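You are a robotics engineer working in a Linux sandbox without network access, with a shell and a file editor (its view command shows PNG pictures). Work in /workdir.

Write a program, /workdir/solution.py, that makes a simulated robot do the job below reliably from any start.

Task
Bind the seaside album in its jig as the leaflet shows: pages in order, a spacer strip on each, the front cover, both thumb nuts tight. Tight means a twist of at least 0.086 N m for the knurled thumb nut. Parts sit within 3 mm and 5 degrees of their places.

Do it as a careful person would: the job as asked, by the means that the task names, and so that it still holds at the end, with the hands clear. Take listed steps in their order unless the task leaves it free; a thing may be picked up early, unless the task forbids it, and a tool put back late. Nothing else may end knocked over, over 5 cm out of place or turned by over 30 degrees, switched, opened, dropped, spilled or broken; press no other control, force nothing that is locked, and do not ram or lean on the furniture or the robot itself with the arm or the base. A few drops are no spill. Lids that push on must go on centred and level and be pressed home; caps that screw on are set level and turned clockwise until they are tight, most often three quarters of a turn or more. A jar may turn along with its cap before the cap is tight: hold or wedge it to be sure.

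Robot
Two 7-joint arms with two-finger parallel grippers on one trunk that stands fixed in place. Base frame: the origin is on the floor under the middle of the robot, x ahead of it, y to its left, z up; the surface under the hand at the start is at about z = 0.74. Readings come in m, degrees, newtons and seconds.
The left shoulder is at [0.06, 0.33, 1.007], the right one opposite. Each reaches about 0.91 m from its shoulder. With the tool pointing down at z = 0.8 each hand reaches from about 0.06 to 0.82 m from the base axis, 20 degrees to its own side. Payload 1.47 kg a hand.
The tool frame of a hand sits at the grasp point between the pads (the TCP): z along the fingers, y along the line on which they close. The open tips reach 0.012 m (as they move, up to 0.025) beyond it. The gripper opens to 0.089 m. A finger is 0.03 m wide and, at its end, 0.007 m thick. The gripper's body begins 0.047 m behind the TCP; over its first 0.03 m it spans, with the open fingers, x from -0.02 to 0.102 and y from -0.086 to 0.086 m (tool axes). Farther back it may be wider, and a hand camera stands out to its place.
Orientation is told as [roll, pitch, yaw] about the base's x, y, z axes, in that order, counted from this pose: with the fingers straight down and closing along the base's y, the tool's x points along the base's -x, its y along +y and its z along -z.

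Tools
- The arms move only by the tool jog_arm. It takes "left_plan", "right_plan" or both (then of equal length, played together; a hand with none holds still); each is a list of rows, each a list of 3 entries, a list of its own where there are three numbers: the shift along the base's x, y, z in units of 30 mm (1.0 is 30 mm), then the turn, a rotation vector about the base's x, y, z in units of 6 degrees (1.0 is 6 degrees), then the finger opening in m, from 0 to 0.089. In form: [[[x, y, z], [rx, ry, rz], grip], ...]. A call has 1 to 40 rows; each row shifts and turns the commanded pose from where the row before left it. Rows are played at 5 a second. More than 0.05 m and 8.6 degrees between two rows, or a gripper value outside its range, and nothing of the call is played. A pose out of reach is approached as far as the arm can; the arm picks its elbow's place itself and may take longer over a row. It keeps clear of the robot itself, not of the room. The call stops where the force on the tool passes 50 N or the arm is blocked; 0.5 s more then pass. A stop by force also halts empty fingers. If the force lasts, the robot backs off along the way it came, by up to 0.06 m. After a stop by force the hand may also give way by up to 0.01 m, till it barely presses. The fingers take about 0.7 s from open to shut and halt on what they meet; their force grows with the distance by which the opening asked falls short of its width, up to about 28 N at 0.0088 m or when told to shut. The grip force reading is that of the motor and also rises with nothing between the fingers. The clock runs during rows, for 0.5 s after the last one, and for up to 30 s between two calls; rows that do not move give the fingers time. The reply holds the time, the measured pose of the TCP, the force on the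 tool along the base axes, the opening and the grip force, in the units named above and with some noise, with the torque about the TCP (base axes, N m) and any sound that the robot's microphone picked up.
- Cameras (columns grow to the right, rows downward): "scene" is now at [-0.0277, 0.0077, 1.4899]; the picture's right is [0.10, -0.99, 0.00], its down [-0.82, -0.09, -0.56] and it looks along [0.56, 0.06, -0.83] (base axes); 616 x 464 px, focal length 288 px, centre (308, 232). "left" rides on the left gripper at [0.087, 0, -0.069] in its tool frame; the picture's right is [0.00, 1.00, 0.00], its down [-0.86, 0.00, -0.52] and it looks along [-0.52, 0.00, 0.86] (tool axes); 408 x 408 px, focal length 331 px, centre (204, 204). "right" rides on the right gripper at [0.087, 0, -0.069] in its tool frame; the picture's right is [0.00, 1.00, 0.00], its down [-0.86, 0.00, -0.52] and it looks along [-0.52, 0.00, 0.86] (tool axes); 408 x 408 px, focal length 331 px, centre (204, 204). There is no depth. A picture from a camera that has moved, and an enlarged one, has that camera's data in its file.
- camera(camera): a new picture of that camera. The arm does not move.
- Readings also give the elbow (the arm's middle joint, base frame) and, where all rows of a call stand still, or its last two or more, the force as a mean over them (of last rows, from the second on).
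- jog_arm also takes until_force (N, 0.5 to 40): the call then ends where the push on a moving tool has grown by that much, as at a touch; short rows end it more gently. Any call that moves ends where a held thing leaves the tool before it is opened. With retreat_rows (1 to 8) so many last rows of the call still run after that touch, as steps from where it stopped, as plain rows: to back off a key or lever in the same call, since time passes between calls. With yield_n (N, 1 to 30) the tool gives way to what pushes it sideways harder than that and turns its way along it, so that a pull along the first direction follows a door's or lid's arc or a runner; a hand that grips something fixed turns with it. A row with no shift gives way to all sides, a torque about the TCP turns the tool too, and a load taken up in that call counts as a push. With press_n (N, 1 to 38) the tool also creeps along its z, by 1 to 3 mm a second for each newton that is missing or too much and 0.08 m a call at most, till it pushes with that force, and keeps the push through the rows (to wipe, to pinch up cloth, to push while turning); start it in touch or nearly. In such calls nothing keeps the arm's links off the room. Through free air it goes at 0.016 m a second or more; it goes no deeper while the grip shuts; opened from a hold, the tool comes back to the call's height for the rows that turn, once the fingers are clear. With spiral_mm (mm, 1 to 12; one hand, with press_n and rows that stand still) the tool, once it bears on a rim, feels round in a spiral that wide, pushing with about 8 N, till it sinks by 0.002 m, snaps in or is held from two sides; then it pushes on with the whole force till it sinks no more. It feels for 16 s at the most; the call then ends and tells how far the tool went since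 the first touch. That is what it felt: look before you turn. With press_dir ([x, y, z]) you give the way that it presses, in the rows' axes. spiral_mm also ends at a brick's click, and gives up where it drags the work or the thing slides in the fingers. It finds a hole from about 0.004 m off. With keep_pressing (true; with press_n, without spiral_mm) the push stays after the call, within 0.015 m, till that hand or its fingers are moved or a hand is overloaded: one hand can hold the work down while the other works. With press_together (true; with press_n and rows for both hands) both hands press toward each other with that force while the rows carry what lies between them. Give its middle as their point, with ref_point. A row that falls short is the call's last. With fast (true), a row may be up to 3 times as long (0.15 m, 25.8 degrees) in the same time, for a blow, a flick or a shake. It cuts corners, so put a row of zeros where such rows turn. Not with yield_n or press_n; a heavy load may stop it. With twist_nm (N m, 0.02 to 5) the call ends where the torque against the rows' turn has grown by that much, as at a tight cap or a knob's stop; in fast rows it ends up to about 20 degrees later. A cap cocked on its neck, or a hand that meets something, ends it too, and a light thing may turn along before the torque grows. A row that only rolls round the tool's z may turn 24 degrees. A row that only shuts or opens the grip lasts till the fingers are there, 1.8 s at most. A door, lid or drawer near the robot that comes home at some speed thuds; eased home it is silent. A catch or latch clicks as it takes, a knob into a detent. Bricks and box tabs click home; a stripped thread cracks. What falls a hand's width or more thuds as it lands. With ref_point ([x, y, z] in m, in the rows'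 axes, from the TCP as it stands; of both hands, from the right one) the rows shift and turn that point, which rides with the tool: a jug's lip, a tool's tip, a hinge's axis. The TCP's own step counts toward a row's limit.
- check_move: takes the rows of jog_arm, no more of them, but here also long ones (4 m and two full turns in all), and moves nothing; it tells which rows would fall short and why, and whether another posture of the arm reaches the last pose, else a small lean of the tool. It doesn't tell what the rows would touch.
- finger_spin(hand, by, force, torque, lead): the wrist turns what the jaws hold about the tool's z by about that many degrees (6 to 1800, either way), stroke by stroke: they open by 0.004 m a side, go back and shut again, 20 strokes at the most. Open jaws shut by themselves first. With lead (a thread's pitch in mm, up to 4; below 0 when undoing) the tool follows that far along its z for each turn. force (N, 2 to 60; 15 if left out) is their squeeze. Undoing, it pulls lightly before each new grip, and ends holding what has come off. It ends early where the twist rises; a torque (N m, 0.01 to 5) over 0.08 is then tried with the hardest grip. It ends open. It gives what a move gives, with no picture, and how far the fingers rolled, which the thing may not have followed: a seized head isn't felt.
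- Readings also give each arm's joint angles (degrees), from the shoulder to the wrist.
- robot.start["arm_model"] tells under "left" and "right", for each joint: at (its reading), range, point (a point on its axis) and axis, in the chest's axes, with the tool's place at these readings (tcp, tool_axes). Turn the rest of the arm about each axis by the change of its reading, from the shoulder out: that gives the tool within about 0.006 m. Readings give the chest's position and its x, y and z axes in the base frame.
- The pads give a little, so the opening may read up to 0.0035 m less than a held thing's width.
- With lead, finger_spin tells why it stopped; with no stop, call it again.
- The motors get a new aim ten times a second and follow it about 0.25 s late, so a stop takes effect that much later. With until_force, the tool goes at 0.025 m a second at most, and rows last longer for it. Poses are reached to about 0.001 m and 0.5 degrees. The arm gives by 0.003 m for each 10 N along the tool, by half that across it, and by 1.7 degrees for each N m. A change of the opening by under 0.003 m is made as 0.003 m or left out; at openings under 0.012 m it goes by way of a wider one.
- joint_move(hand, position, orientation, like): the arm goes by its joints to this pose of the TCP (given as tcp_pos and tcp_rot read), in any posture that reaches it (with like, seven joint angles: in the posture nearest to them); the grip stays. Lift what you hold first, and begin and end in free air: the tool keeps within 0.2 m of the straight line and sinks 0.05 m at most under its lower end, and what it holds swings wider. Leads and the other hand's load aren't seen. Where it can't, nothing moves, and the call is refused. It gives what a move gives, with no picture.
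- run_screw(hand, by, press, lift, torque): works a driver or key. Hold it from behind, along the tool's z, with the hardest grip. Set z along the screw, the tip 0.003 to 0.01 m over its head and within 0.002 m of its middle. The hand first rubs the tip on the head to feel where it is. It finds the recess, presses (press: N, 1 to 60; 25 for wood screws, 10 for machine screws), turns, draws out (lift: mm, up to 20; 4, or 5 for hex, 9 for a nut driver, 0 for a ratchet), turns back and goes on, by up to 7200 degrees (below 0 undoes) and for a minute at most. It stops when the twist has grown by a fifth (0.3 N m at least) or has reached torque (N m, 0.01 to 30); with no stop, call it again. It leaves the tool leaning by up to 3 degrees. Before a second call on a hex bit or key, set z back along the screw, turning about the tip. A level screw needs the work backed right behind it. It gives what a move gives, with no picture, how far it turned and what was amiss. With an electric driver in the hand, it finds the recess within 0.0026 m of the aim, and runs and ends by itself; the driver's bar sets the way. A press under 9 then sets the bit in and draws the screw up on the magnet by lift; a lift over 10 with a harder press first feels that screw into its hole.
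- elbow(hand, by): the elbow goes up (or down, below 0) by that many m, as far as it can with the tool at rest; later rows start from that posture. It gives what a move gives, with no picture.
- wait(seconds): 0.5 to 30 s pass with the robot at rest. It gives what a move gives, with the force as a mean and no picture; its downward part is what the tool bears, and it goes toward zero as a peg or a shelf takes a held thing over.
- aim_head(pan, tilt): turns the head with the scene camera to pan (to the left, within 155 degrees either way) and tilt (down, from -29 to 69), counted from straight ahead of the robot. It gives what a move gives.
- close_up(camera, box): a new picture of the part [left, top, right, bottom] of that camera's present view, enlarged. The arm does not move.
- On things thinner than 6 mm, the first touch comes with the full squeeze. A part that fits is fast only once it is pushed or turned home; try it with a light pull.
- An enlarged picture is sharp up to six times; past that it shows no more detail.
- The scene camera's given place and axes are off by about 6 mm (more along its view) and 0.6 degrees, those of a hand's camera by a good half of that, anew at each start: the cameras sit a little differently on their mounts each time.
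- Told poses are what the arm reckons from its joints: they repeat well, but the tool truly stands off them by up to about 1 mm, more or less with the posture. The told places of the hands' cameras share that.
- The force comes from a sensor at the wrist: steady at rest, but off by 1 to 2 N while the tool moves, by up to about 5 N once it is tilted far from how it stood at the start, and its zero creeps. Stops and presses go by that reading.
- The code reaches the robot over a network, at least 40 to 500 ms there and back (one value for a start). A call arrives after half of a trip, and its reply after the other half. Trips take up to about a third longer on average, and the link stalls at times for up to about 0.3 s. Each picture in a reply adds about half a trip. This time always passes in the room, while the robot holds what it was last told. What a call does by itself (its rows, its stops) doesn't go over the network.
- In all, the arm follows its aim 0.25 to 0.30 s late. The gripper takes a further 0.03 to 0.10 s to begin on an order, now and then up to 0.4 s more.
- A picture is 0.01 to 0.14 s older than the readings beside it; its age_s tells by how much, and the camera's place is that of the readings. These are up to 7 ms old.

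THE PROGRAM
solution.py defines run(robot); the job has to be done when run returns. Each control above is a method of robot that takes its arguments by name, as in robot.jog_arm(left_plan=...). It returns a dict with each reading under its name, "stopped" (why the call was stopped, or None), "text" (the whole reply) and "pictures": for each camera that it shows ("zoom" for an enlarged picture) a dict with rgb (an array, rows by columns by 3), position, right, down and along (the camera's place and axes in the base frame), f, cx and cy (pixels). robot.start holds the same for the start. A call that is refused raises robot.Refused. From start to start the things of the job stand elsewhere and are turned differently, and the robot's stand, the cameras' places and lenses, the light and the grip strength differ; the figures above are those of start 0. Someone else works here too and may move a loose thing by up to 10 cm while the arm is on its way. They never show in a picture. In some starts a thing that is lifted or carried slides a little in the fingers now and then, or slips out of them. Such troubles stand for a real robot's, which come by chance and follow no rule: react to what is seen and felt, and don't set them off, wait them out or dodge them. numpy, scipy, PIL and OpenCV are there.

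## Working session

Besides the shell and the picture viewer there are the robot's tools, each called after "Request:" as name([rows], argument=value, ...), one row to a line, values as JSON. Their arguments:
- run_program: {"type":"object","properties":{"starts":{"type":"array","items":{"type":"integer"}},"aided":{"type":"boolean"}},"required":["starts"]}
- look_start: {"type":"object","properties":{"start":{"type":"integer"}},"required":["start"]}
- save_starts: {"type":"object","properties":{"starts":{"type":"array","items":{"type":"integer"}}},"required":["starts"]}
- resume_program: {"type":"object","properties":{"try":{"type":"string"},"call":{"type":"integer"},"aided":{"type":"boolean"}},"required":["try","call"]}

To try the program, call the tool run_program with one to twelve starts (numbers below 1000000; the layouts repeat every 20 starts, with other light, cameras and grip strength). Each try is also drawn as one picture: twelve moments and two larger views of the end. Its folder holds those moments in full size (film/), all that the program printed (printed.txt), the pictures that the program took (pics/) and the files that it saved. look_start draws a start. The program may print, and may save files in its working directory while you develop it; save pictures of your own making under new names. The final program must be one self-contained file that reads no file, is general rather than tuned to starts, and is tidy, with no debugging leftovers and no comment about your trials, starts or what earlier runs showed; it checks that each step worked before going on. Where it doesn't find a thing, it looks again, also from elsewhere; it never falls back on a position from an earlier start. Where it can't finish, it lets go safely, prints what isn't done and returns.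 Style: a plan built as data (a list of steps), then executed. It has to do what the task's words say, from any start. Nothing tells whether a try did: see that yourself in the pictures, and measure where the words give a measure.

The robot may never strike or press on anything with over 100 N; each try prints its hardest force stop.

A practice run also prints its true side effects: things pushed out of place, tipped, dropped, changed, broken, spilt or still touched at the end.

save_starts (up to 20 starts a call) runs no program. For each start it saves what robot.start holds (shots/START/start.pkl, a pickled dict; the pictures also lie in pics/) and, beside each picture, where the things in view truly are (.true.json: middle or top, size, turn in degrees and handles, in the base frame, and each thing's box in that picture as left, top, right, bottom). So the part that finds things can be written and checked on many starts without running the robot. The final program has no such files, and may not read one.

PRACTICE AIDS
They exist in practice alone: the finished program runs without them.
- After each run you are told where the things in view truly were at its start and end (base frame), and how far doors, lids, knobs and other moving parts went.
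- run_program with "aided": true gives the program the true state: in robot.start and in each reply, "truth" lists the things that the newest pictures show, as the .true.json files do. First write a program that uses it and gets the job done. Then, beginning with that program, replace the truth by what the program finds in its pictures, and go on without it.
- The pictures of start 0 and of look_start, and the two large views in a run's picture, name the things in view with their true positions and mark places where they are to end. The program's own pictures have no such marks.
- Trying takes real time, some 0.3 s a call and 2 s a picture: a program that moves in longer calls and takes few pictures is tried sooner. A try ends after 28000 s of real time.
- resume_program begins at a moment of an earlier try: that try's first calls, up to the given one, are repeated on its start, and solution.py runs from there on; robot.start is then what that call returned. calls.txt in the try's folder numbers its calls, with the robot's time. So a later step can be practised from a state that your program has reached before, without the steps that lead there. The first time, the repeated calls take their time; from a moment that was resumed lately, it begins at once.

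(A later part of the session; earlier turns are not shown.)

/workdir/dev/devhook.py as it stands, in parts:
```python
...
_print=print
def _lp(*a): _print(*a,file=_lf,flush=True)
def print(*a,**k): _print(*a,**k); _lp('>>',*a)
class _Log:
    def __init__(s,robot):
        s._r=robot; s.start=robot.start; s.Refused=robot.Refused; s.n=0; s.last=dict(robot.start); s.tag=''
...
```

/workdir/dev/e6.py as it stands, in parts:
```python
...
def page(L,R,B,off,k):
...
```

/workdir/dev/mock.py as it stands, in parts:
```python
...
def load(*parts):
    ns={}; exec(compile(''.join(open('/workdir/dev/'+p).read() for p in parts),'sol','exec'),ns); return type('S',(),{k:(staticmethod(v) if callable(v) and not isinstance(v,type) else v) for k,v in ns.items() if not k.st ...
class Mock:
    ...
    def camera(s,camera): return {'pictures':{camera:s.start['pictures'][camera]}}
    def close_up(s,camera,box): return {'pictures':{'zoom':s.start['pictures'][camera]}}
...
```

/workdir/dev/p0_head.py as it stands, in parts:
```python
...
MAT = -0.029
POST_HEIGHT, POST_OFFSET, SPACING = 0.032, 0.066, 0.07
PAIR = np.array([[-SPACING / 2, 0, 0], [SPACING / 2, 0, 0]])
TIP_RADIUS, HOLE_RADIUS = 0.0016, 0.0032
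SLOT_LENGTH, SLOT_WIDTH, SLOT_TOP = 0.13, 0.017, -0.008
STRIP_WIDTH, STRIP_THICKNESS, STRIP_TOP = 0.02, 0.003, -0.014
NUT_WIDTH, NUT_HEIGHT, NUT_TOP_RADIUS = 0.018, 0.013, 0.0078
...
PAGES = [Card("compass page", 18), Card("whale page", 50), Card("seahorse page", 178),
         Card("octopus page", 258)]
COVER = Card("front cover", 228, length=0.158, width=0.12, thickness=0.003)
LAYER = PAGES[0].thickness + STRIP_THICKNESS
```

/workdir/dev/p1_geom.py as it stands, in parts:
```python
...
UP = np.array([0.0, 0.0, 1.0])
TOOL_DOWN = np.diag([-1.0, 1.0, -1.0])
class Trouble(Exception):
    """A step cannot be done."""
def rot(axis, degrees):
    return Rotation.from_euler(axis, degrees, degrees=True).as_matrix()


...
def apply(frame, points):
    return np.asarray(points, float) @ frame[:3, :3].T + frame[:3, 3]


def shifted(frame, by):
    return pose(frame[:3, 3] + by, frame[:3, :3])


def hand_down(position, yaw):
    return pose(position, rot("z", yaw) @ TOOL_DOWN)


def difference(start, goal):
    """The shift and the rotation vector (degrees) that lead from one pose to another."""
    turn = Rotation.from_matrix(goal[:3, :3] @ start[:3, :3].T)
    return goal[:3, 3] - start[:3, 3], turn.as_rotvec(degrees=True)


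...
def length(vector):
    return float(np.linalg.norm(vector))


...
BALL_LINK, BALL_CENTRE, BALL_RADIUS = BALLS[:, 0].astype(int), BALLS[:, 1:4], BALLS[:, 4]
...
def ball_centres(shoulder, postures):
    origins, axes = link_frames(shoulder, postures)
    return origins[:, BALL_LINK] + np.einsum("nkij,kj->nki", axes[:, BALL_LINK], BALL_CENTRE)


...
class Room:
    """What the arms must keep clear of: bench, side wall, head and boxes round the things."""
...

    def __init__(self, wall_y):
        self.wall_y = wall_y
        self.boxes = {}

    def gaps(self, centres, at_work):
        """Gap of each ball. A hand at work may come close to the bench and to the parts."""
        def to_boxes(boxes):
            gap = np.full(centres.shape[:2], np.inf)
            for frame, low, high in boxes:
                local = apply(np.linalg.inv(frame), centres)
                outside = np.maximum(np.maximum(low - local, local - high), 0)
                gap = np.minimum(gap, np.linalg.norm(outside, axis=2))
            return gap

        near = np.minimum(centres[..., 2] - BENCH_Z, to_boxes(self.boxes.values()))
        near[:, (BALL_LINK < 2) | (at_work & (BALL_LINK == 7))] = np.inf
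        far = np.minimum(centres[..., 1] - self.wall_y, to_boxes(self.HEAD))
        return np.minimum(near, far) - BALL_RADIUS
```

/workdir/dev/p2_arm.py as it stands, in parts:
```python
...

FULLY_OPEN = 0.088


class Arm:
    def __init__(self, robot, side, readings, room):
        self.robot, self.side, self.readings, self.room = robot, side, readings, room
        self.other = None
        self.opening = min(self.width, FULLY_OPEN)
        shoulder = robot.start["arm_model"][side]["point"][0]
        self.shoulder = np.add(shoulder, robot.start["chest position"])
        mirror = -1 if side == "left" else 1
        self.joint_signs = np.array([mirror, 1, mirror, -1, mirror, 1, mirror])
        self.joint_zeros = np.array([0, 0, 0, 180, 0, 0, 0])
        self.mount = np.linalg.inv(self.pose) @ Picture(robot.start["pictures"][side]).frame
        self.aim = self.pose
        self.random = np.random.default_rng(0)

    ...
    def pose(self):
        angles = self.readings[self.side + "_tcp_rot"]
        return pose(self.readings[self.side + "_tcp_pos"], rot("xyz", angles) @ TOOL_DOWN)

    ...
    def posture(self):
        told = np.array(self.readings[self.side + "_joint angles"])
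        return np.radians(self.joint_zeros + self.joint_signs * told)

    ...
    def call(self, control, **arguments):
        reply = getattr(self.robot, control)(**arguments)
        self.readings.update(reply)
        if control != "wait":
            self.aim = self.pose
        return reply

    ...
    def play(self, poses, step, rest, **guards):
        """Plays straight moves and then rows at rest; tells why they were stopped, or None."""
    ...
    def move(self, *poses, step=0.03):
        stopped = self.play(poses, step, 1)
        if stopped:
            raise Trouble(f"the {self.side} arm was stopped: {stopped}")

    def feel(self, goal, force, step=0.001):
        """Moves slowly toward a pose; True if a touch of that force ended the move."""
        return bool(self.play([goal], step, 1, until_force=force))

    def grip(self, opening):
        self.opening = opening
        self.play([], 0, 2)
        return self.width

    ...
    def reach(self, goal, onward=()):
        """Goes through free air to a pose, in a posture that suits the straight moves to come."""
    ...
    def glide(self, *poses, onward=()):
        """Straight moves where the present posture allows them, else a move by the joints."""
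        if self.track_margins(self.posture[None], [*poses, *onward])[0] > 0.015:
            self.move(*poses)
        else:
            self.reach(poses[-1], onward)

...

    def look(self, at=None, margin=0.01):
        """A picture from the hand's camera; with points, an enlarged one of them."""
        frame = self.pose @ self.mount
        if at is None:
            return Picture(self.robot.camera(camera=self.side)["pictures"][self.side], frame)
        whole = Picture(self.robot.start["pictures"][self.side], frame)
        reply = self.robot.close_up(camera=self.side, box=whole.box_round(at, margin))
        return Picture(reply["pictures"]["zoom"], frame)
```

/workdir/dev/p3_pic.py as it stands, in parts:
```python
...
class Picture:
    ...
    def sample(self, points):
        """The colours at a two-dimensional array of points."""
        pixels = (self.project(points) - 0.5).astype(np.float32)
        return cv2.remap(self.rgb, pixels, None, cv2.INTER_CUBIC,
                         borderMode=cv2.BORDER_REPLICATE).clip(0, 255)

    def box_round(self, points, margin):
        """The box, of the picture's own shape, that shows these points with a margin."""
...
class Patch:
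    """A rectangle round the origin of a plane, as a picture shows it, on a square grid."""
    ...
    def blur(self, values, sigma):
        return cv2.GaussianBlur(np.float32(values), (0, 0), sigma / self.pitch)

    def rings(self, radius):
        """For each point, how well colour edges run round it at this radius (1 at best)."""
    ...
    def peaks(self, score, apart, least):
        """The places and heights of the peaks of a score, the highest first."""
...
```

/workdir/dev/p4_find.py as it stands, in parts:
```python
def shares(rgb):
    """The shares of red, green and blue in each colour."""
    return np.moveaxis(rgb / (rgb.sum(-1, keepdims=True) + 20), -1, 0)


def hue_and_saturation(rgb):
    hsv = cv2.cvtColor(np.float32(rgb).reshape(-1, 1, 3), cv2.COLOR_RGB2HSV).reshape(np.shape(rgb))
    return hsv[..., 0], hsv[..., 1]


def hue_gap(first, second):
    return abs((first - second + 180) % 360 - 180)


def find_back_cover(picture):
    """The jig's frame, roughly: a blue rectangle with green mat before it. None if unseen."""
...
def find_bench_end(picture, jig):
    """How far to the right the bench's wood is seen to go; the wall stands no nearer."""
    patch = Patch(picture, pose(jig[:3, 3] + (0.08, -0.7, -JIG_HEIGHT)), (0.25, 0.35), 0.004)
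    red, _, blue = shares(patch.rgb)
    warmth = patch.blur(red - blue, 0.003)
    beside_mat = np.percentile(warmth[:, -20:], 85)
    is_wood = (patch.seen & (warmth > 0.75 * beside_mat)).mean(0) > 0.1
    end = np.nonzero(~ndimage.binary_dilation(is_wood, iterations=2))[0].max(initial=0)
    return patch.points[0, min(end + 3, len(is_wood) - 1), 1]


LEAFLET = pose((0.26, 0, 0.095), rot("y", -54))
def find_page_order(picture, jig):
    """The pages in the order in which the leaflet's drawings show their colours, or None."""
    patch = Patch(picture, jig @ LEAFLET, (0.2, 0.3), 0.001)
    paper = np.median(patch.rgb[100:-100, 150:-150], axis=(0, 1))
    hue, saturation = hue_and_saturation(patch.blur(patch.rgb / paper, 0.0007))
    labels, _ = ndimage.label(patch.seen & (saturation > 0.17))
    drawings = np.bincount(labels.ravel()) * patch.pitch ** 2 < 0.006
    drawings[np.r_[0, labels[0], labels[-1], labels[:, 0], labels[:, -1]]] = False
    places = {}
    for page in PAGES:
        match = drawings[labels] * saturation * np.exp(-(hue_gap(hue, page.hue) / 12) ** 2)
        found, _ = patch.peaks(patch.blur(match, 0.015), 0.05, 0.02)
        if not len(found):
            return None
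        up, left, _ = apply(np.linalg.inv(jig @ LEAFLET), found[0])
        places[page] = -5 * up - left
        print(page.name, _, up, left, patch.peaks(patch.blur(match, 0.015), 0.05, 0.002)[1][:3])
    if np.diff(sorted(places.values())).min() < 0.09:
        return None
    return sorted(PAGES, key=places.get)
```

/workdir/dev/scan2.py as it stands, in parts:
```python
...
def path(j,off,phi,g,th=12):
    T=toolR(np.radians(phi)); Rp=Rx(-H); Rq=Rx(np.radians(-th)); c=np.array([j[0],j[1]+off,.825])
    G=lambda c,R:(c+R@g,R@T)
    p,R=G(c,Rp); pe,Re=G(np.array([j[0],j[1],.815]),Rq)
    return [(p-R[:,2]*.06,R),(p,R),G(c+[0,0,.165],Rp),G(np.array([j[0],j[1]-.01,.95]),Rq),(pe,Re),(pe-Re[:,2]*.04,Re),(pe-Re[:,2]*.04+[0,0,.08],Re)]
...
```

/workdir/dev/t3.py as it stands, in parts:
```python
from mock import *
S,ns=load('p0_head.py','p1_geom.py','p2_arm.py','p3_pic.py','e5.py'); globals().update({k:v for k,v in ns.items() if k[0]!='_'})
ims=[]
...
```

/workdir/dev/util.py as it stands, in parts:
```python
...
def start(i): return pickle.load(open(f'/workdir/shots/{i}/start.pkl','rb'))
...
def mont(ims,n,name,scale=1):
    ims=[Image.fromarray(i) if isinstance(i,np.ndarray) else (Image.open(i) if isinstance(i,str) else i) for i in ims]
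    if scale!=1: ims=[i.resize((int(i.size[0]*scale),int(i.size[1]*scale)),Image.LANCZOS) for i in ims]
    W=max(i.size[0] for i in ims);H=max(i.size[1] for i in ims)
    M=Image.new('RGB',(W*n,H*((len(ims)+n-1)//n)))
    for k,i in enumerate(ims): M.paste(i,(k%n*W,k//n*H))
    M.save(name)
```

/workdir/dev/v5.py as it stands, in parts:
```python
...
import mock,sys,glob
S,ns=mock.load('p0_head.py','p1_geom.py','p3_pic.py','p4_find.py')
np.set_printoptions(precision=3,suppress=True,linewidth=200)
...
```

```bash
cd /workdir/dev; python - <<'EOF'
import re
s=open('p4_find.py').read()
s=s.replace("        print(page.name, _, up, left, patch.peaks(patch.blur(match, 0.015), 0.05, 0.002)[1][:3])\n","")
s=s.replace("return patch.points[0, min(end + 3, len(is_wood) - 1), 1]","return patch.points[0, end, 1] + 0.02")
s+='''

def find_circles(picture, plane, half, radius, least):
    """The centres and scores of circles that lie in a rectangle of a plane, the clearest first."""
    pixel = length(plane[:3, 3] - picture.eye) / picture.focal
    patch = Patch(picture, plane, np.add(half, radius), min(radius / 8, 0.8 * pixel))
    return patch.peaks(patch.rings(radius), radius, least)


def find_pairs(picture, plane, half, radius, slack, least=0.6):
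    """Pairs of circles that are as far apart as the posts, the clearest first."""
    centres, scores = find_circles(picture, plane, half, radius, least)
    pairs = [[a, b] for a, b in combinations(range(len(centres)), 2)
             if abs(length(centres[a] - centres[b]) - SPACING) < slack]
    pairs.sort(key=lambda pair: -scores[pair].sum())
    return [centres[pair][np.argsort(centres[pair] @ plane[:3, 0])] for pair in pairs]


def at_true_range(picture, pair):
    """A pair of circles, moved along the lines of sight till its spacing is right."""
    return picture.eye + (pair - picture.eye) * SPACING / length(pair[1] - pair[0])


def pair_frame(pair, normal=UP):
    along = (pair[1] - pair[0]) / length(pair[1] - pair[0])
    return pose(pair.mean(0), np.column_stack([along, np.cross(normal, along), normal]))


def find_nuts(picture, plane, half):
    """The middles of the brass tops of the nuts that stand with their tops in this plane."""
    centres, _ = find_circles(picture, plane, half, NUT_TOP_RADIUS, 0.65)
    disc = np.random.default_rng(0).uniform(-0.005, 0.005, (1, 40, 3)) * (1, 1, 0)
    return [centre for centre in centres
            if np.median(np.subtract(*picture.sample(centre + disc)[0].T[::2])) > 0]


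def find_slots(picture, jig, count):
    """The frames of the rack's evenly spaced slots, from the near ends of their wooden bars."""
    plane = jig @ pose((-SLOT_LENGTH / 2, -0.24, SLOT_TOP))
    patch = Patch(picture, plane, (0.025, 0.14), 0.0004)
    red, green, _ = shares(patch.rgb)
    wood = patch.blur(np.clip((red - green + 0.05) / 0.05, 0, 1), 0.0005)
    end = np.gradient(wood[:, 125:-50].mean(1)).argmax()
    rise = np.gradient(wood[end + 3:end + 15].mean(0))
    across, eye = patch.local[0, :, 1], apply(np.linalg.inv(plane), picture.eye)
    # From aside, a bar's foot shows beside its top.
    foot = eye[1] + (across - eye[1]) * eye[2] / (eye[2] + SLOT_TOP - MAT)
    fit = (np.interp(np.minimum(across, foot) - SLOT_WIDTH / 2, across, rise)
           - np.interp(np.maximum(across, foot) + SLOT_WIDTH / 2, across, rise))
    rows = [first - gap * np.arange(count)
            for first in across[across > 0.05] for gap in np.arange(0.035, 0.055, 0.0001)]
    fits = np.interp(rows, across, fit)
    best = fits.sum(1).argmax()
    print("slots", fits[best], patch.local[end, 0, 0], rows[best] - 0.24)
    if fits[best].min() < 0.1:
        return None
    middle = patch.local[end, 0, 0] + SLOT_LENGTH / 2
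    return [plane @ pose((middle, y, MAT - SLOT_TOP)) for y in rows[best]]


def find_cards(picture, slots):
    """The slot of each card, by the colours of the cards' backs. None if one doesn't match."""
    cards = [*PAGES, COVER]
    x, z = np.mgrid[-0.04:0.04:0.004, 0.135:0.146:0.002]
    band = np.dstack([x, np.zeros_like(x), z])
    colours = [np.median(picture.sample(apply(slot, band)), axis=(0, 1)) for slot in slots]
    hues, saturations = hue_and_saturation(colours)
    gaps = hue_gap(hues, np.array([[card.hue] for card in cards]))
    _, chosen = linear_sum_assignment(gaps ** 2)
    print("cards", hues, saturations, chosen)
    if gaps[range(len(cards)), chosen].max() > 45:
        return None
    return {card: slots[index] for card, index in zip(cards, chosen)}
'''
open('p4_find.py','w').write(s)

s=open('p2_arm.py').read()
s=s.replace('''        self.mount = np.linalg.inv(self.pose) @ Picture(robot.start["pictures"][side]).frame
''','''        self.mount = np.linalg.inv(self.pose) @ Picture(robot.start["pictures"][side]).frame
        self.correction = np.eye(4)
''')
i=s.index("    def look(self")
s=s[:i]+'''    def viewing(self, eye, yaw, lean=0):
        """The tool pose that puts the camera at a place, looking down or leaning forward."""
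        axes = rot("z", yaw + 90) @ rot("x", 180 + lean)
        return pose(eye, axes) @ np.linalg.inv(self.mount)

    def look(self, at=None, margin=0.01):
        """A picture from the hand's camera; with points, an enlarged one of them."""
        if at is None:
            data = self.robot.camera(camera=self.side)["pictures"][self.side]
        else:
            whole = Picture(self.robot.start["pictures"][self.side])
            whole.frame = self.pose @ self.mount @ self.correction
            reply = self.robot.close_up(camera=self.side, box=whole.box_round(at, margin))
            data = reply["pictures"]["zoom"]
        return Picture(data, self.correction)
'''
s=s.replace('''    def grip(self, opening):
        self.opening = opening
        self.play([], 0, 2)
''','''    def grip(self, opening, **guards):
        self.opening = opening
        self.play([], 0, 2, **guards)
''')
s=s.replace("FULLY_OPEN = 0.088\n",'''FULLY_OPEN = 0.088


def fingertip(opening):
    """How far the fingers reach beyond the tool's point; they swing forward as they shut."""
    return 0.012 + 0.055 * (np.sqrt(1 - (opening / 0.11 - 0.1487) ** 2) - 0.7644)
''')
open('p2_arm.py','w').write(s)
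EOF
cat > p5_job.py <<'EOF'


# ---------------------------------------------------------------------------------------------
# The job

NEAR, FAR = 0, 1
CARD_TILT = rot("x", -13)


def card_grip(card):
    """The tool's pose in a card's frame: one corner of the pads takes the margin at its side."""
    axes = rot("z", -24) @ np.array([[-1, 0, 0], [0, 0, 1], [0, 1, 0]])
    return pose((-card.width / 2 - 0.0105, 0.025 - card.length / 2 - 0.003 + 0.003, 0), axes)


class Binder:
    def __init__(self, robot):
        self.robot = robot
        self.room, readings = Room(), dict(robot.start)
        self.left = Arm(robot, "left", readings, self.room)
        self.right = Arm(robot, "right", readings, self.room)
        self.left.other, self.right.other = self.right, self.left
        self.jig = self.posts = self.order = self.slots = None

    def set_posts(self, posts):
        self.posts = posts
        self.jig = posts @ pose((0, -POST_OFFSET, -POST_HEIGHT))
        self.room.boxes = [(self.jig, (-0.066, -0.085, -0.04), (0.066, 0.085, 0.035)),
                           (self.jig, (-0.066, -0.32, -0.04), (0.066, -0.12, 0.13)),
                           (self.jig, (0.16, -0.3, -0.04), (0.37, 0.3, 0.235))]

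    # Getting to know the bench

    def find_jig(self):
        picture = Picture(self.robot.start["pictures"]["scene"])
        jig = find_back_cover(picture)
        if jig is None:
            raise Trouble("the jig is not in sight")
        self.set_posts(jig @ pose((0, POST_OFFSET, POST_HEIGHT)))
        centres = ball_centres(self.right.shoulder, self.right.posture[None])[0]
        self.room.wall_y = min(find_bench_end(picture, jig), (centres[:, 1] - BALL_RADIUS).min())

    def park_right(self):
        self.right.reach(self.jig @ pose((-0.05, -0.46, 0.27), rot("y", -24) @ TOOL_DOWN))

    def park_left(self):
        self.left.glide(self.jig @ hand_down((-0.06, 0.36, 0.2), 180))

    def read_leaflet(self):
        self.park_right()
        self.park_left()
        whole = Picture(self.robot.camera(camera="scene")["pictures"]["scene"])
        corners = apply(self.jig @ LEAFLET, [(x, y, 0) for x in (-0.17, 0.17) for y in (-0.27, 0.27)])
        reply = self.robot.close_up(camera="scene", box=whole.box_round(corners, 0.02))
        self.order = find_page_order(Picture(reply["pictures"]["zoom"]), self.jig)
        if self.order is None:
            raise Trouble("the leaflet cannot be read")

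    def see_tips(self, reach, slack):
        """A picture of the posts and the places of their tips in it."""
        picture = self.left.look(apply(self.posts, PAIR), reach + 0.006)
        pairs = find_pairs(picture, self.posts, (SPACING / 2 + reach, reach), TIP_RADIUS, slack)
        pairs = [pair for pair in pairs if (pair[1] - pair[0]) @ self.posts[:3, 0] > 0.9 * SPACING]
        return picture, pairs[0] if pairs else None

    def watching(self):
        """Where the left hand stands while the right one threads a card."""
        return self.posts @ self.left.viewing((0, 0.035, 0.17), 90, -4)

    def over_posts(self):
        return self.posts @ hand_down((-0.035, -0.01, 0.06), 180)

    def find_posts(self):
        left = self.left
        left.glide(self.watching())
        picture, tips = self.see_tips(0.035, 0.006)
        if tips is None:
            raise Trouble("the posts are not in sight")
        self.set_posts(pair_frame(at_true_range(picture, tips)))
        height = fingertip(0)
        left.glide(self.jig @ hand_down((0, 0.04, 0.1), 90))
        left.grip(0)
        left.move(self.jig @ hand_down((0, 0.04, height + 0.012), 90))
        if not left.feel(self.jig @ hand_down((0, 0.04, height - 0.015), 90), 3):
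            raise Trouble("the back cover is not where it was seen")
        face = left.pose[2, 3] - height
        print("face", face, self.jig[2, 3])
        left.move(shifted(left.aim, (0, 0, 0.08)))
        left.grip(FULLY_OPEN)
        self.set_posts(shifted(self.posts, (0, 0, face - self.jig[2, 3])))

    def calibrate(self):
        """Fits the left camera's mount and the posts' place to views from several sides."""
        left, sightings = self.left, []
        views = [self.posts @ hand_down((0, 0.055, 0.07), 90), self.watching(),
                 self.posts @ hand_down((-0.025, 0.025, 0.08), 135),
                 self.posts @ left.viewing((0, 0, 0.15), 180), self.over_posts()]
        for view in views:
            left.glide(view)
            picture, tips = self.see_tips(0.014, 0.006)
            if tips is not None:
                sightings.append((picture.frame, apply(np.linalg.inv(picture.frame), tips)))

        def unpack(values):
            turn = Rotation.from_rotvec(values[3:6], degrees=True).as_matrix()
            return (pose(values[:3] / 1000, turn),
                    self.posts @ pose((*values[6:8] / 1000, 0), rot("z", values[8])))

        def misses(values):
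            correction, posts = unpack(values)
            rows = [values[:3] / 3, values[3:6] / 0.35]
            for frame, seen in sightings:
                true = apply(np.linalg.inv(frame @ correction) @ posts, PAIR)
                rows.append((seen * true[:, 2:] / seen[:, 2:] - true)[:, :2].ravel() / 0.00025)
            return np.concatenate(rows)

        fit = least_squares(misses, np.zeros(9), loss="soft_l1", f_scale=2)
        print("calibration", len(sightings), fit.x, abs(fit.fun[6:]).max() / 4)
        if len(sightings) < 4 or np.median(abs(fit.fun)) > 2:
            raise Trouble("the views of the posts do not agree")
        left.correction, posts = unpack(fit.x)
        self.set_posts(posts)

    def read_rack(self):
        left = self.left
        left.glide(self.jig @ left.viewing((-0.062, -0.07, 0.3), 180))
        backs = left.look()
        left.glide(self.jig @ left.viewing((-0.062, -0.24, 0.29), 180))
        ends = apply(self.jig, [(-0.065, -0.11, SLOT_TOP), (-0.065, -0.35, SLOT_TOP)])
        slots = find_slots(left.look(ends), self.jig, len(PAGES) + 1)
        self.slots = slots and find_cards(backs, slots)
        if not self.slots:
            raise Trouble("the cards are not seen in the rack")

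    def measure_posts(self, view):
        self.left.glide(view)
        _, tips = self.see_tips(0.005, 0.001)
        if tips is None:
            raise Trouble("the posts' tips do not show")
        print("posts", (apply(np.linalg.inv(self.posts), tips) - PAIR)[:, :2].ravel() * 1000)
        self.posts = pair_frame(tips)

    # Pages and cover

    def card_at(self, height):
        """A held card's frame with its holes over the posts, so high above their tips."""
        return self.posts @ pose((0, 0, height), CARD_TILT)

    def add_card(self, level):
        right = self.right
        card = [*self.order, COVER][level]
        hold = card_grip(card)
        standing = pose((0, card.thickness / 2, card.length / 2 - POST_OFFSET), rot("x", -90))
        grasp = self.slots[card] @ standing @ hold
        before, lifted = grasp @ pose((0, 0, -0.04)), shifted(grasp, (0, 0, 0.18))
        high = self.card_at(0.115) @ pose((0, -0.01, 0))
        bottom = max(-0.008, LAYER * level + 0.0075 - POST_HEIGHT)
        carry = [lifted, high @ hold, self.card_at(0.04) @ hold, self.card_at(0.016) @ hold]
        away = -0.04 * self.posts[:3, 0]
        self.measure_posts(self.watching())
        right.glide(shifted(before, (0, 0, 0.1)),
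                    onward=[before, grasp, *carry, shifted(self.card_at(bottom) @ hold, away)])
        right.grip(0.018)
        right.move(before)
        if right.feel(grasp, 4, 0.005):
            raise Trouble(f"the fingers do not go round the {card.name}")
        if right.grip(0) < 0.001:
            raise Trouble(f"the {card.name} is not in its slot")
        print(card.name, "grip force", right.force)
        if right.feel(shifted(right.aim, (0, 0, 0.03)), 15, 0.005):
            raise Trouble(f"the {card.name} sticks in its slot")
        right.move(*carry, step=0.025)
        for attempt in range(4):
            for height in (0.016, 0.008):
                if attempt or height < 0.016:
                    right.move(self.card_at(height) @ hold, step=0.005)
                hold = self.measure_card(right.pose @ np.linalg.inv(hold), right.pose)
            right.move(self.card_at(0.005) @ hold, step=0.002)
            if not right.feel(self.card_at(bottom) @ hold, 3):
                break
        else:
            raise Trouble(f"the {card.name} does not go on the posts")
        self.left.look(apply(self.posts, PAIR), 0.012)
        right.grip(0.008)
        right.move(shifted(right.aim, away), step=0.004)
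        right.move(shifted(right.aim, (0, 0, 0.1)), lifted)
        self.measure_posts(self.over_posts())

    def measure_card(self, expected, tool):
        picture = self.left.look(apply(expected, PAIR), 0.02)
        pairs = find_pairs(picture, expected, (SPACING / 2 + 0.02, 0.02), HOLE_RADIUS, 0.004)
        if not pairs:
            raise Trouble("the card's holes do not show")
        seen = pair_frame(at_true_range(picture, pairs[0]), expected[:3, 2])
        print("card", *difference(expected, seen), "to posts", *difference(self.posts, seen))
        return np.linalg.inv(seen) @ tool

    # Spacer strips

    def find_strip(self):
        left = self.left
        plane = self.jig @ pose((0.02, 0.22, STRIP_TOP))
        left.glide(plane @ left.viewing((0, 0, 0.25), 180))
        pairs = find_pairs(left.look(), plane, (0.12, 0.14), HOLE_RADIUS, 0.002, 0.75)
        if not pairs:
            raise Trouble("no spacer strip is in sight")
        strip = pair_frame(min(pairs, key=lambda pair: length(pair.mean(0) - self.posts[:3, 3])))
        left.glide(strip @ hand_down((0, 0, 0.08), 180))
        pairs = find_pairs(left.look(apply(strip, PAIR), 0.015), strip, (0.05, 0.015), HOLE_RADIUS, 0.002)
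        if not pairs:
            raise Trouble("the spacer strip is gone")
        return pair_frame(pairs[0])

    def add_strip(self, level):
        left = self.left
        strip = self.find_strip()
        hold = hand_down((0, 0, fingertip(STRIP_WIDTH) - STRIP_THICKNESS - 0.0015), 180)
        left.grip(0.034)
        left.move(shifted(strip @ hold, (0, 0, 0.012)))
        if left.feel(strip @ hold, 3, 0.003):
            raise Trouble("the fingers do not go round the strip")
        if left.grip(0.016) < 0.018:
            raise Trouble("the strip is not in the fingers")
        left.move(shifted(left.aim, (0, 0, 0.075)), self.posts @ pose((0, 0, 0.025)) @ hold)
        seat = LAYER * (level + 1) - POST_HEIGHT
        for attempt in range(4):
            left.move(self.posts @ pose((0, 0, 0.018)) @ hold, step=0.005)
            expected = left.pose @ np.linalg.inv(hold)
            pairs = find_pairs(left.look(apply(expected, PAIR), 0.012), expected, (0.047, 0.006), HOLE_RADIUS, 0.004)
            if not pairs:
                raise Trouble("the strip's holes do not show")
            seen = pair_frame(pairs[0], expected[:3, 2])
            print("strip", *difference(expected, seen), length(pairs[0][0] - pairs[0][1]))
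            hold = np.linalg.inv(seen) @ left.pose
            left.move(self.posts @ pose((0, 0, 0.006)) @ hold, step=0.004)
            touched = left.feel(self.posts @ pose((0, 0, seat - 0.002)) @ hold, 3)
            gap = (left.pose @ np.linalg.inv(hold))[2, 3] - self.posts[2, 3] - seat
            print("strip down", touched, gap)
            if gap < 0.004:
                break
        else:
            raise Trouble("the strip does not go on the posts")
        left.move(shifted(left.aim, (0, 0, 0.0015)), step=0.002)
        left.grip(0.026)
        left.move(shifted(left.aim, (0, 0, 0.07)))
        left.grip(FULLY_OPEN)

    # Nuts

    def find_nut(self):
        left = self.left
        plane = self.jig @ pose((-0.1, 0.2, MAT + NUT_HEIGHT))
        left.glide(plane @ left.viewing((0, 0, 0.25), 180))
        nuts = find_nuts(left.look(), plane, (0.12, 0.14))
        if not nuts:
            raise Trouble("no nut is in sight")
        nut = pose(min(nuts, key=lambda nut: length(nut - self.posts[:3, 3])), self.jig[:3, :3])
        left.glide(nut @ hand_down((0, 0, 0.07), 180))
        nuts = find_nuts(left.look(nut[:3, 3], 0.025), nut, (0.015, 0.015))
        if not nuts:
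            raise Trouble("the nut is gone")
        return pose(nuts[0], nut[:3, :3])

    def add_nut(self, side):
        left = self.left
        post = self.posts @ pose(PAIR[side])
        left.glide(post @ hand_down((-0.06, 0, 0.06), 180))
        tips, _ = find_circles(left.look(post[:3, 3], 0.015), post, (0.004, 0.004), TIP_RADIUS, 0.65)
        if not len(tips):
            raise Trouble("the post's tip does not show")
        print("post", (tips[0] - post[:3, 3]) * 1000)
        post = pose(tips[0], post[:3, :3])
        nut = self.find_nut()
        hold = hand_down((0, 0, fingertip(NUT_WIDTH) - 0.01), 180)
        left.grip(0.04)
        left.move(shifted(nut @ hold, (0, 0, 0.015)))
        if left.feel(nut @ hold, 3, 0.003):
            raise Trouble("the fingers do not go round the nut")
        if left.grip(0.014) < 0.016:
            raise Trouble("the nut is not in the fingers")
        left.move(shifted(left.aim, (0, 0, 0.085)), post @ pose((0, 0, 0.035)) @ hold)
        left.move(post @ pose((0, 0, NUT_HEIGHT + 0.012)) @ hold, step=0.005)
        expected = left.pose @ np.linalg.inv(hold)
        nuts = find_nuts(left.look(expected[:3, 3], 0.02), expected, (0.01, 0.003))
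        if not nuts:
            raise Trouble("the nut does not show in the fingers")
        print("nut", (nuts[0] - expected[:3, 3]) * 1000)
        hold = np.linalg.inv(pose(nuts[0], expected[:3, :3])) @ left.pose
        left.move(post @ pose((0, 0, NUT_HEIGHT + 0.003)) @ hold, step=0.003)
        depth = lambda: post[2, 3] + NUT_HEIGHT - (left.pose @ np.linalg.inv(hold))[2, 3]
        left.feel(post @ pose((0, 0, NUT_HEIGHT - 0.009)) @ hold, 4)
        print("nut depth", depth())
        if depth() < 0.004:
            left.play([], 0, 10, press_n=8, spiral_mm=3)
            print("nut depth after spiral", depth())
        for _ in range(4):
            reply = left.call("finger_spin", hand="left", by=1080, lead=0.7, torque=0.13)
            print("spin", reply["stopped"], depth(), left.force)
            if reply["stopped"]:
                break
        left.opening = 0.03
        left.grip(0.0)
        stopped = left.play([left.aim @ pose(axes=rot("z", 25))], 0.005, 1, twist_nm=0.11)
        print("twist", stopped, left.torque)
        left.call("wait", seconds=0.5)
        print("twist", left.torque)
        left.grip(0.03)
        left.move(shifted(left.aim, (0, 0, 0.06)))
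        left.grip(FULLY_OPEN)

    def clear_hands(self):
        self.left.glide(self.watching())
        self.left.look()
        self.park_left()
        self.robot.camera(camera="scene")


def make_plan():
    plan = [("finding the jig", Binder.find_jig), ("reading the leaflet", Binder.read_leaflet),
            ("finding the posts", Binder.find_posts), ("setting the camera", Binder.calibrate),
            ("finding the cards", Binder.read_rack)]
    for level in range(len(PAGES)):
        plan += [(f"page {level + 1}", Binder.add_card, level),
                 (f"spacer strip {level + 1}", Binder.add_strip, level)]
    return plan + [("the front cover", Binder.add_card, len(PAGES)),
                   ("the far nut", Binder.add_nut, FAR), ("the near nut", Binder.add_nut, NEAR),
                   ("clearing the hands", Binder.clear_hands)]


def run(robot):
    binder, plan = Binder(robot), make_plan()
    for number, (name, action, *arguments) in enumerate(plan):
        try:
            print("==", name)
            action(binder, *arguments)
        except (Trouble, robot.Refused) as trouble:
            print(f"Stopped at {name}: {trouble}.")
            print("Not done:", ", ".join(step[0] for step in plan[number:]))
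            return
    print("The album is bound.")
EOF
python - <<'EOF'
s=open('/workdir/dev/p5_job.py').read()
s=s.replace("(-card.width / 2 - 0.0105, 0.025 - card.length / 2 - 0.003 + 0.003, 0)","(-card.width / 2 - 0.0105, 0.025 - card.length, -card.thickness / 2)")
s=s.replace("0.025 - card.length,","0.091 - card.length / 2 - POST_OFFSET,")
open('/workdir/dev/p5_job.py','w').write(s)
s=open('/workdir/dev/p1_geom.py').read()
s=s.replace('''    def __init__(self, wall_y):
        self.wall_y = wall_y
        self.boxes = {}''','''    def __init__(self):
        self.wall_y = -np.inf
        self.boxes = []''').replace("self.boxes.values()","self.boxes")
open('/workdir/dev/p1_geom.py','w').write(s)
s=open('/workdir/dev/devhook.py').read()
s=s.replace("def print(*a,**k): _print(*a,**k); _lp('>>',*a)","""def print(*a,**k):
    if str(a[0]).startswith(('Stopped','The album','Not done','cpu','!')): _print(*a,**k)
    _lp('>>',*a)""")
open('/workdir/dev/devhook.py','w').write(s)
EOF
cat > build.sh <<'EOF'
#!/bin/bash
cd /workdir/dev
cat p0_head.py p1_geom.py p2_arm.py p3_pic.py p4_find.py p5_job.py "$@" > ../solution.py
python -m py_compile ../solution.py && rm -rf ../__pycache__
EOF
chmod +x build.sh; ./build.sh devhook.py
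python - <<'EOF'
import sys; sys.path.insert(0,'/workdir/dev')
import mock,numpy as np
np.set_printoptions(precision=3,suppress=True)
S,ns=mock.load('p0_head.py','p1_geom.py','p2_arm.py','p3_pic.py','p4_find.py','p5_job.py')
m=mock.Mock(S,0); b=ns['Binder'](m)
print(b.left.viewing((0,.035,.17),90,-4)); print(S.pose((0,.067,.064),S.rot('x',-35)@S.rot('z',90)@S.TOOL_DOWN))
print(S.card_grip(S.PAGES[0]),S.card_grip(S.COVER)); c,s=np.cos(np.radians(24)),np.sin(np.radians(24)); print(np.array([[-c,0,s],[s,0,c],[0,1,0]]))
print(b.left.viewing((0,0,.17),180))
EOF
```

```text
[[-0.002 -1.    -0.002  0.001]
 [-0.89   0.003 -0.455  0.08 ]
 [ 0.455  0.    -0.89   0.069]
 [ 0.     0.     0.     1.   ]]
[[-0.    -1.     0.     0.   ]
 [-0.819  0.    -0.574  0.067]
 [ 0.574 -0.    -0.819  0.064]
 [ 0.     0.     0.     1.   ]]
[[-0.914  0.     0.407 -0.068]
 [ 0.407  0.     0.914 -0.051]
 [ 0.     1.     0.    -0.001]
 [ 0.     0.     0.     1.   ]] [[-0.914  0.     0.407 -0.07 ]
 [ 0.407  0.     0.914 -0.054]
 [ 0.     1.     0.    -0.002]
 [ 0.     0.     0.     1.   ]]
[[-0.914  0.     0.407]
 [ 0.407  0.     0.914]
 [ 0.     1.     0.   ]]
[[ 0.856 -0.003  0.516 -0.038]
 [-0.002 -1.    -0.002  0.001]
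 [ 0.516  0.    -0.856  0.066]
 [ 0.     0.     0.     1.   ]]
```

```bash
cd /workdir/dev; sed -i 's/viewing((0, 0.035, 0.17), 90, -4)/viewing((0, 0.035, 0.17), 90, 4)/' p5_job.py; ./build.sh devhook.py
```

```text
(no output)
```

Request:
run_program(starts=[1000,1010])

```text
start 1000: the program ran to its end; ended at 38 s after 27 calls; force stops 0; side effects: none; picture: runs/012_start1000/film.png
truly, at the start (base frame, m): whale album page middle [0.45, -0.14, 0.825], turned 90.0 degrees; spacer strip middle [0.47, 0.22, 0.762], turned -90.0 degrees; seahorse album page middle [0.45, -0.052, 0.825], turned 90.0 degrees; spacer strip middle [0.47, 0.272, 0.762], turned -90.0 degrees; octopus album page middle [0.45, -0.184, 0.825], turned 90.0 degrees; spacer strip middle [0.47, 0.324, 0.762], turned -90.0 degrees; compass album page middle [0.45, -0.096, 0.825], turned 90.0 degrees; spacer strip middle [0.47, 0.376, 0.762], turned -90.0 degrees; album front cover middle [0.45, -0.231, 0.828], turned -3.0 degrees; knurled thumb nut middle [0.345, 0.24, 0.755], turned 90.0 degrees; knurled thumb nut middle [0.345, 0.32, 0.755], turned 90.0 degrees; album back cover middle [0.45, 0.08, 0.792], turned -90.0 degrees; album project board middle [0.43, 0.08, 0.76], turned -90.0 degrees; album leaflet middle [0.711, 0.062, 0.873], turned -92.0 degrees
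truly, at the end (base frame, m): whale album page middle [0.45, -0.14, 0.825], turned 90.0 degrees; spacer strip middle [0.47, 0.22, 0.762], turned -90.0 degrees; seahorse album page middle [0.45, -0.052, 0.825], turned 90.0 degrees; spacer strip middle [0.47, 0.272, 0.762], turned -90.0 degrees; octopus album page middle [0.45, -0.184, 0.825], turned 90.0 degrees; spacer strip middle [0.47, 0.324, 0.762], turned -90.0 degrees; compass album page middle [0.45, -0.096, 0.825], turned 90.0 degrees; spacer strip middle [0.47, 0.376, 0.762], turned -90.0 degrees; album front cover middle [0.45, -0.231, 0.828], turned -3.0 degrees; album back cover middle [0.45, 0.08, 0.792], turned -90.0 degrees; album project board middle [0.43, 0.08, 0.76], turned -90.0 degrees; album leaflet middle [0.711, 0.062, 0.873], turned -92.0 degrees
Stopped at finding the cards: the cards are not seen in the rack.
Not done: finding the cards, page 1, spacer strip 1, page 2, spacer strip 2, page 3, spacer strip 3, page 4, spacer strip 4, the front cover, the far nut, the near nut, clearing the hands
cpu 1.5

start 1010: the program ran to its end; ended at 37 s after 27 calls; force stops 0; side effects: none; picture: runs/012_start1010/film.png
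truly, at the start (base frame, m): whale album page middle [0.65, -0.19, 0.825], turned 90.0 degrees; spacer strip middle [0.67, 0.17, 0.762], turned -90.0 degrees; seahorse album page middle [0.65, -0.102, 0.825], turned 90.0 degrees; spacer strip middle [0.67, 0.222, 0.762], turned -90.0 degrees; octopus album page middle [0.65, -0.234, 0.825], turned 90.0 degrees; spacer strip middle [0.67, 0.274, 0.762], turned -90.0 degrees; compass album page middle [0.65, -0.146, 0.825], turned 90.0 degrees; spacer strip middle [0.67, 0.326, 0.762], turned -90.0 degrees; album front cover middle [0.65, -0.279, 0.828], turned 90.0 degrees; knurled thumb nut middle [0.563, 0.184, 0.755], turned -48.0 degrees; knurled thumb nut middle [0.545, 0.27, 0.755], turned 90.0 degrees; album back cover middle [0.65, 0.03, 0.792], turned -90.0 degrees; album project board middle [0.63, 0.03, 0.76], turned -90.0 degrees
truly, at the end (base frame, m): whale album page middle [0.65, -0.19, 0.825], turned 90.0 degrees; seahorse album page middle [0.65, -0.102, 0.825], turned 90.0 degrees; spacer strip middle [0.67, 0.222, 0.762], turned -90.0 degrees; octopus album page middle [0.65, -0.234, 0.825], turned 90.0 degrees; compass album page middle [0.65, -0.146, 0.825], turned 90.0 degrees; album front cover middle [0.65, -0.279, 0.828], turned 90.0 degrees; album back cover middle [0.65, 0.03, 0.792], turned -90.0 degrees; album project board middle [0.63, 0.03, 0.76], turned -90.0 degrees; album leaflet middle [0.911, 0.02, 0.873], turned -90.0 degrees
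Stopped at finding the cards: the cards are not seen in the rack.
Not done: finding the cards, page 1, spacer strip 1, page 2, spacer strip 2, page 3, spacer strip 3, page 4, spacer strip 4, the front cover, the far nut, the near nut, clearing the hands
cpu 1.5
```

```bash
cd /workdir/runs; for d in 012_start1000 012_start1010; do grep '>>' $d/log.txt | cut -c1-200 | head -12; done; cd ../dev; python -c "
from util import *
import glob
ims=[]
for s in (1000,1010):
    fs=sorted(glob.glob(f'/workdir/runs/012_start{s}/p0*.png'))[-2:]; ims+=fs
mont(ims,4,'/workdir/view/a.png')"
```

```text
>> == finding the jig
>> == reading the leaflet
>> == finding the posts
>> face 0.7780534705314622 0.7792297274379525
>> == setting the camera
>> calibration 5 [-2.3578  0.6098  1.0204 -0.0741  0.0746 -0.4163  2.6115  0.7365  0.5043] 0.2068242860183726
>> == finding the cards
>> slots [0.4502 0.438  0.3057 0.4108 0.2986] -0.0010000000000000009 [-0.1352 -0.1793 -0.2234 -0.2675 -0.3116]
>> cards [164.9134  20.8628  33.3141  34.3263  31.6979] [0.2763 0.6042 0.173  0.1747 0.1772] [4 2 3 1 0]
>> Stopped at finding the cards: the cards are not seen in the rack.
>> Not done: finding the cards, page 1, spacer strip 1, page 2, spacer strip 2, page 3, spacer strip 3, page 4, spacer strip 4, the front cover, the far nut, the near nut, clearing the hands
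>> cpu 1.5
>> == finding the jig
>> == reading the leaflet
>> == finding the posts
>> face 0.7783534705314622 0.7741585154410382
>> == setting the camera
>> calibration 5 [ 0.0749 -0.7719 -4.4233 -0.0747  0.196  -0.1745 -0.2711 -0.2907  0.2868] 0.16474353314820112
>> == finding the cards
>> slots [0.4662 0.4275 0.3075 0.4221 0.287 ] 0.0001999999999999988 [-0.1356 -0.1797 -0.2238 -0.2679 -0.312 ]
>> cards [173.5576  21.345   53.8964  54.127   53.7719] [0.2964 0.54   0.1198 0.1231 0.1222] [4 2 3 1 0]
>> Stopped at finding the cards: the cards are not seen in the rack.
>> Not done: finding the cards, page 1, spacer strip 1, page 2, spacer strip 2, page 3, spacer strip 3, page 4, spacer strip 4, the front cover, the far nut, the near nut, clearing the hands
>> cpu 1.5
```

View /workdir/view/a.png

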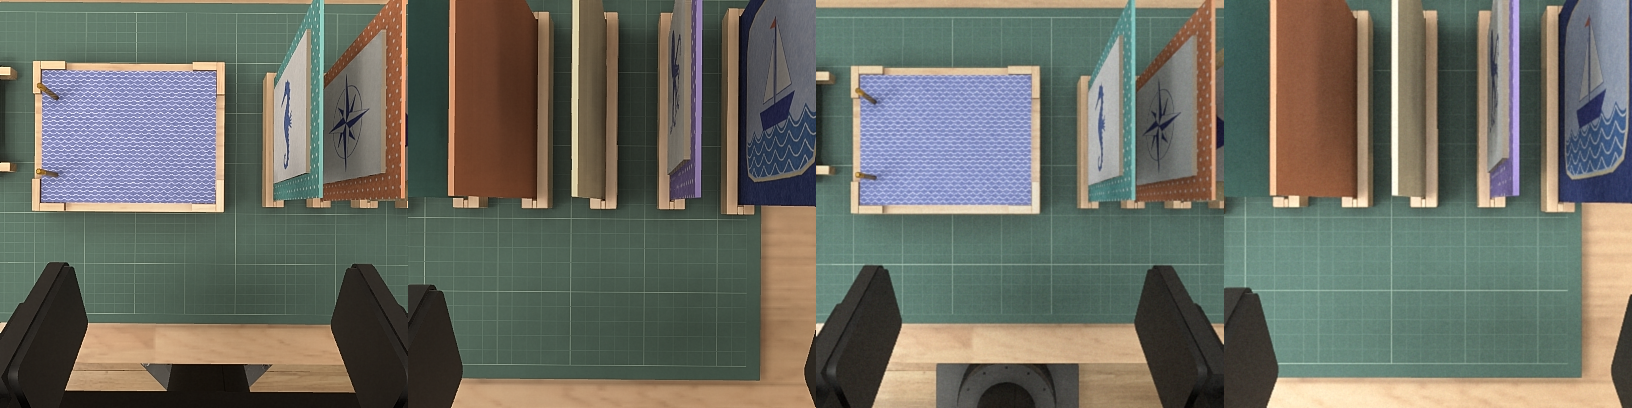

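```bash
cd /workdir/dev; python - <<'EOF'
s=open('p4_find.py').read()
s=s.replace("x, z = np.mgrid[-0.04:0.04:0.004, 0.135:0.146:0.002]","x, z = np.mgrid[-0.052:-0.045:0.001, 0.122:0.138:0.001]").replace("by the colours of the cards' backs","by the colours of the cards' margins")
s=s.replace('''    print("slots", fits[best], patch.local[end, 0, 0], rows[best] - 0.24)
''','''    print("slots", fits[best], apply(plane, [(patch.local[end, 0, 0] + 0.065, y, 0) for y in rows[best]])[:, :2].T.ravel())
''')
open('p4_find.py','w').write(s)
s=open('p5_job.py').read()
s=s.replace("left.viewing((-0.062, -0.07, 0.3), 180))\n        backs","left.viewing((-0.08, -0.05, 0.27), 90, 35))\n        faces").replace("find_cards(backs","find_cards(faces")
s=s.replace("(-0.062, -0.24, 0.29), 180","(-0.066, -0.23, 0.29), 180")
open('p5_job.py','w').write(s)
EOF
./build.sh devhook.py
```

```text
(no output)
```

Request:
run_program(starts=[1000,1010])

```text
start 1000: the program ran to its end; ended at 105 s after 59 calls; force stops 0; side effects: none; picture: runs/013_start1000/film.png
truly, at the start (base frame, m): whale album page middle [0.45, -0.14, 0.825], turned 90.0 degrees; spacer strip middle [0.47, 0.22, 0.762], turned -90.0 degrees; seahorse album page middle [0.45, -0.052, 0.825], turned 90.0 degrees; spacer strip middle [0.47, 0.272, 0.762], turned -90.0 degrees; octopus album page middle [0.45, -0.184, 0.825], turned 90.0 degrees; spacer strip middle [0.47, 0.324, 0.762], turned -90.0 degrees; compass album page middle [0.45, -0.096, 0.825], turned 90.0 degrees; spacer strip middle [0.47, 0.376, 0.762], turned -90.0 degrees; album front cover middle [0.45, -0.231, 0.828], turned -3.0 degrees; knurled thumb nut middle [0.345, 0.24, 0.755], turned 90.0 degrees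; knurled thumb nut middle [0.345, 0.32, 0.755], turned 90.0 degrees; album back cover middle [0.45, 0.08, 0.792], turned -90.0 degrees; album project board middle [0.43, 0.08, 0.76], turned -90.0 degrees; album leaflet middle [0.711, 0.062, 0.873], turned -92.0 degrees
truly, at the end (base frame, m): whale album page middle [0.447, 0.08, 0.781], turned -91.0 degrees; spacer strip middle [0.458, 0.179, 0.75], turned -90.0 degrees; seahorse album page middle [0.45, -0.052, 0.825], turned 90.0 degrees; spacer strip middle [0.47, 0.272, 0.762], turned -90.0 degrees; octopus album page middle [0.45, -0.184, 0.825], turned 90.0 degrees; spacer strip middle [0.47, 0.324, 0.762], turned -90.0 degrees; compass album page middle [0.45, -0.096, 0.825], turned 90.0 degrees; spacer strip middle [0.47, 0.376, 0.762], turned -90.0 degrees; album front cover middle [0.45, -0.231, 0.828], turned -3.0 degrees; knurled thumb nut middle [0.345, 0.24, 0.755], turned 90.0 degrees; knurled thumb nut middle [0.345, 0.32, 0.755], turned 90.0 degrees; album back cover middle [0.449, 0.08, 0.792], turned -90.0 degrees; album project board middle [0.43, 0.08, 0.76], turned -90.0 degrees; album leaflet middle [0.711, 0.062, 0.873], turned -92.0 degrees
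Stopped at spacer strip 1: the left arm was stopped: stopped in row 7 (left hand): the held thing left the tool; the commanded pose is now the measured one.
Not done: spacer strip 1, page 2, spacer strip 2, page 3, spacer strip 3, page 4, spacer strip 4, the front cover, the far nut, the near nut, clearing the hands
cpu 3.0

start 1010: the program ran to its end; ended at 117 s after 74 calls; force stops 0; side effects: album spacer is still touched; picture: runs/013_start1010/film.png
truly, at the start (base frame, m): whale album page middle [0.65, -0.19, 0.825], turned 90.0 degrees; spacer strip middle [0.67, 0.17, 0.762], turned -90.0 degrees; seahorse album page middle [0.65, -0.102, 0.825], turned 90.0 degrees; spacer strip middle [0.67, 0.222, 0.762], turned -90.0 degrees; octopus album page middle [0.65, -0.234, 0.825], turned 90.0 degrees; spacer strip middle [0.67, 0.274, 0.762], turned -90.0 degrees; compass album page middle [0.65, -0.146, 0.825], turned 90.0 degrees; spacer strip middle [0.67, 0.326, 0.762], turned -90.0 degrees; album front cover middle [0.65, -0.279, 0.828], turned 90.0 degrees; knurled thumb nut middle [0.563, 0.184, 0.755], turned -48.0 degrees; knurled thumb nut middle [0.545, 0.27, 0.755], turned 90.0 degrees; album back cover middle [0.65, 0.03, 0.792], turned -90.0 degrees; album project board middle [0.63, 0.03, 0.76], turned -90.0 degrees
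truly, at the end (base frame, m): whale album page middle [0.648, 0.031, 0.781], turned -90.0 degrees; spacer strip middle [0.648, 0.096, 0.809], turned -90.0 degrees; seahorse album page middle [0.65, -0.101, 0.825], turned 90.0 degrees; spacer strip middle [0.67, 0.222, 0.762], turned -90.0 degrees; octopus album page middle [0.65, -0.233, 0.825], turned 90.0 degrees; spacer strip middle [0.67, 0.274, 0.762], turned -90.0 degrees; compass album page middle [0.65, -0.146, 0.825], turned 90.0 degrees; spacer strip middle [0.67, 0.326, 0.762], turned -90.0 degrees; album front cover middle [0.65, -0.279, 0.828], turned 90.0 degrees; knurled thumb nut middle [0.563, 0.184, 0.755], turned -48.0 degrees; knurled thumb nut middle [0.545, 0.27, 0.755], turned 90.0 degrees; album back cover middle [0.649, 0.03, 0.793], turned -90.0 degrees; album project board middle [0.63, 0.03, 0.76], turned -90.0 degrees; album leaflet middle [0.911, 0.02, 0.873], turned -90.0 degrees
Stopped at spacer strip 1: the strip does not go on the posts.
Not done: spacer strip 1, page 2, spacer strip 2, page 3, spacer strip 3, page 4, spacer strip 4, the front cover, the far nut, the near nut, clearing the hands
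cpu 3.5
```

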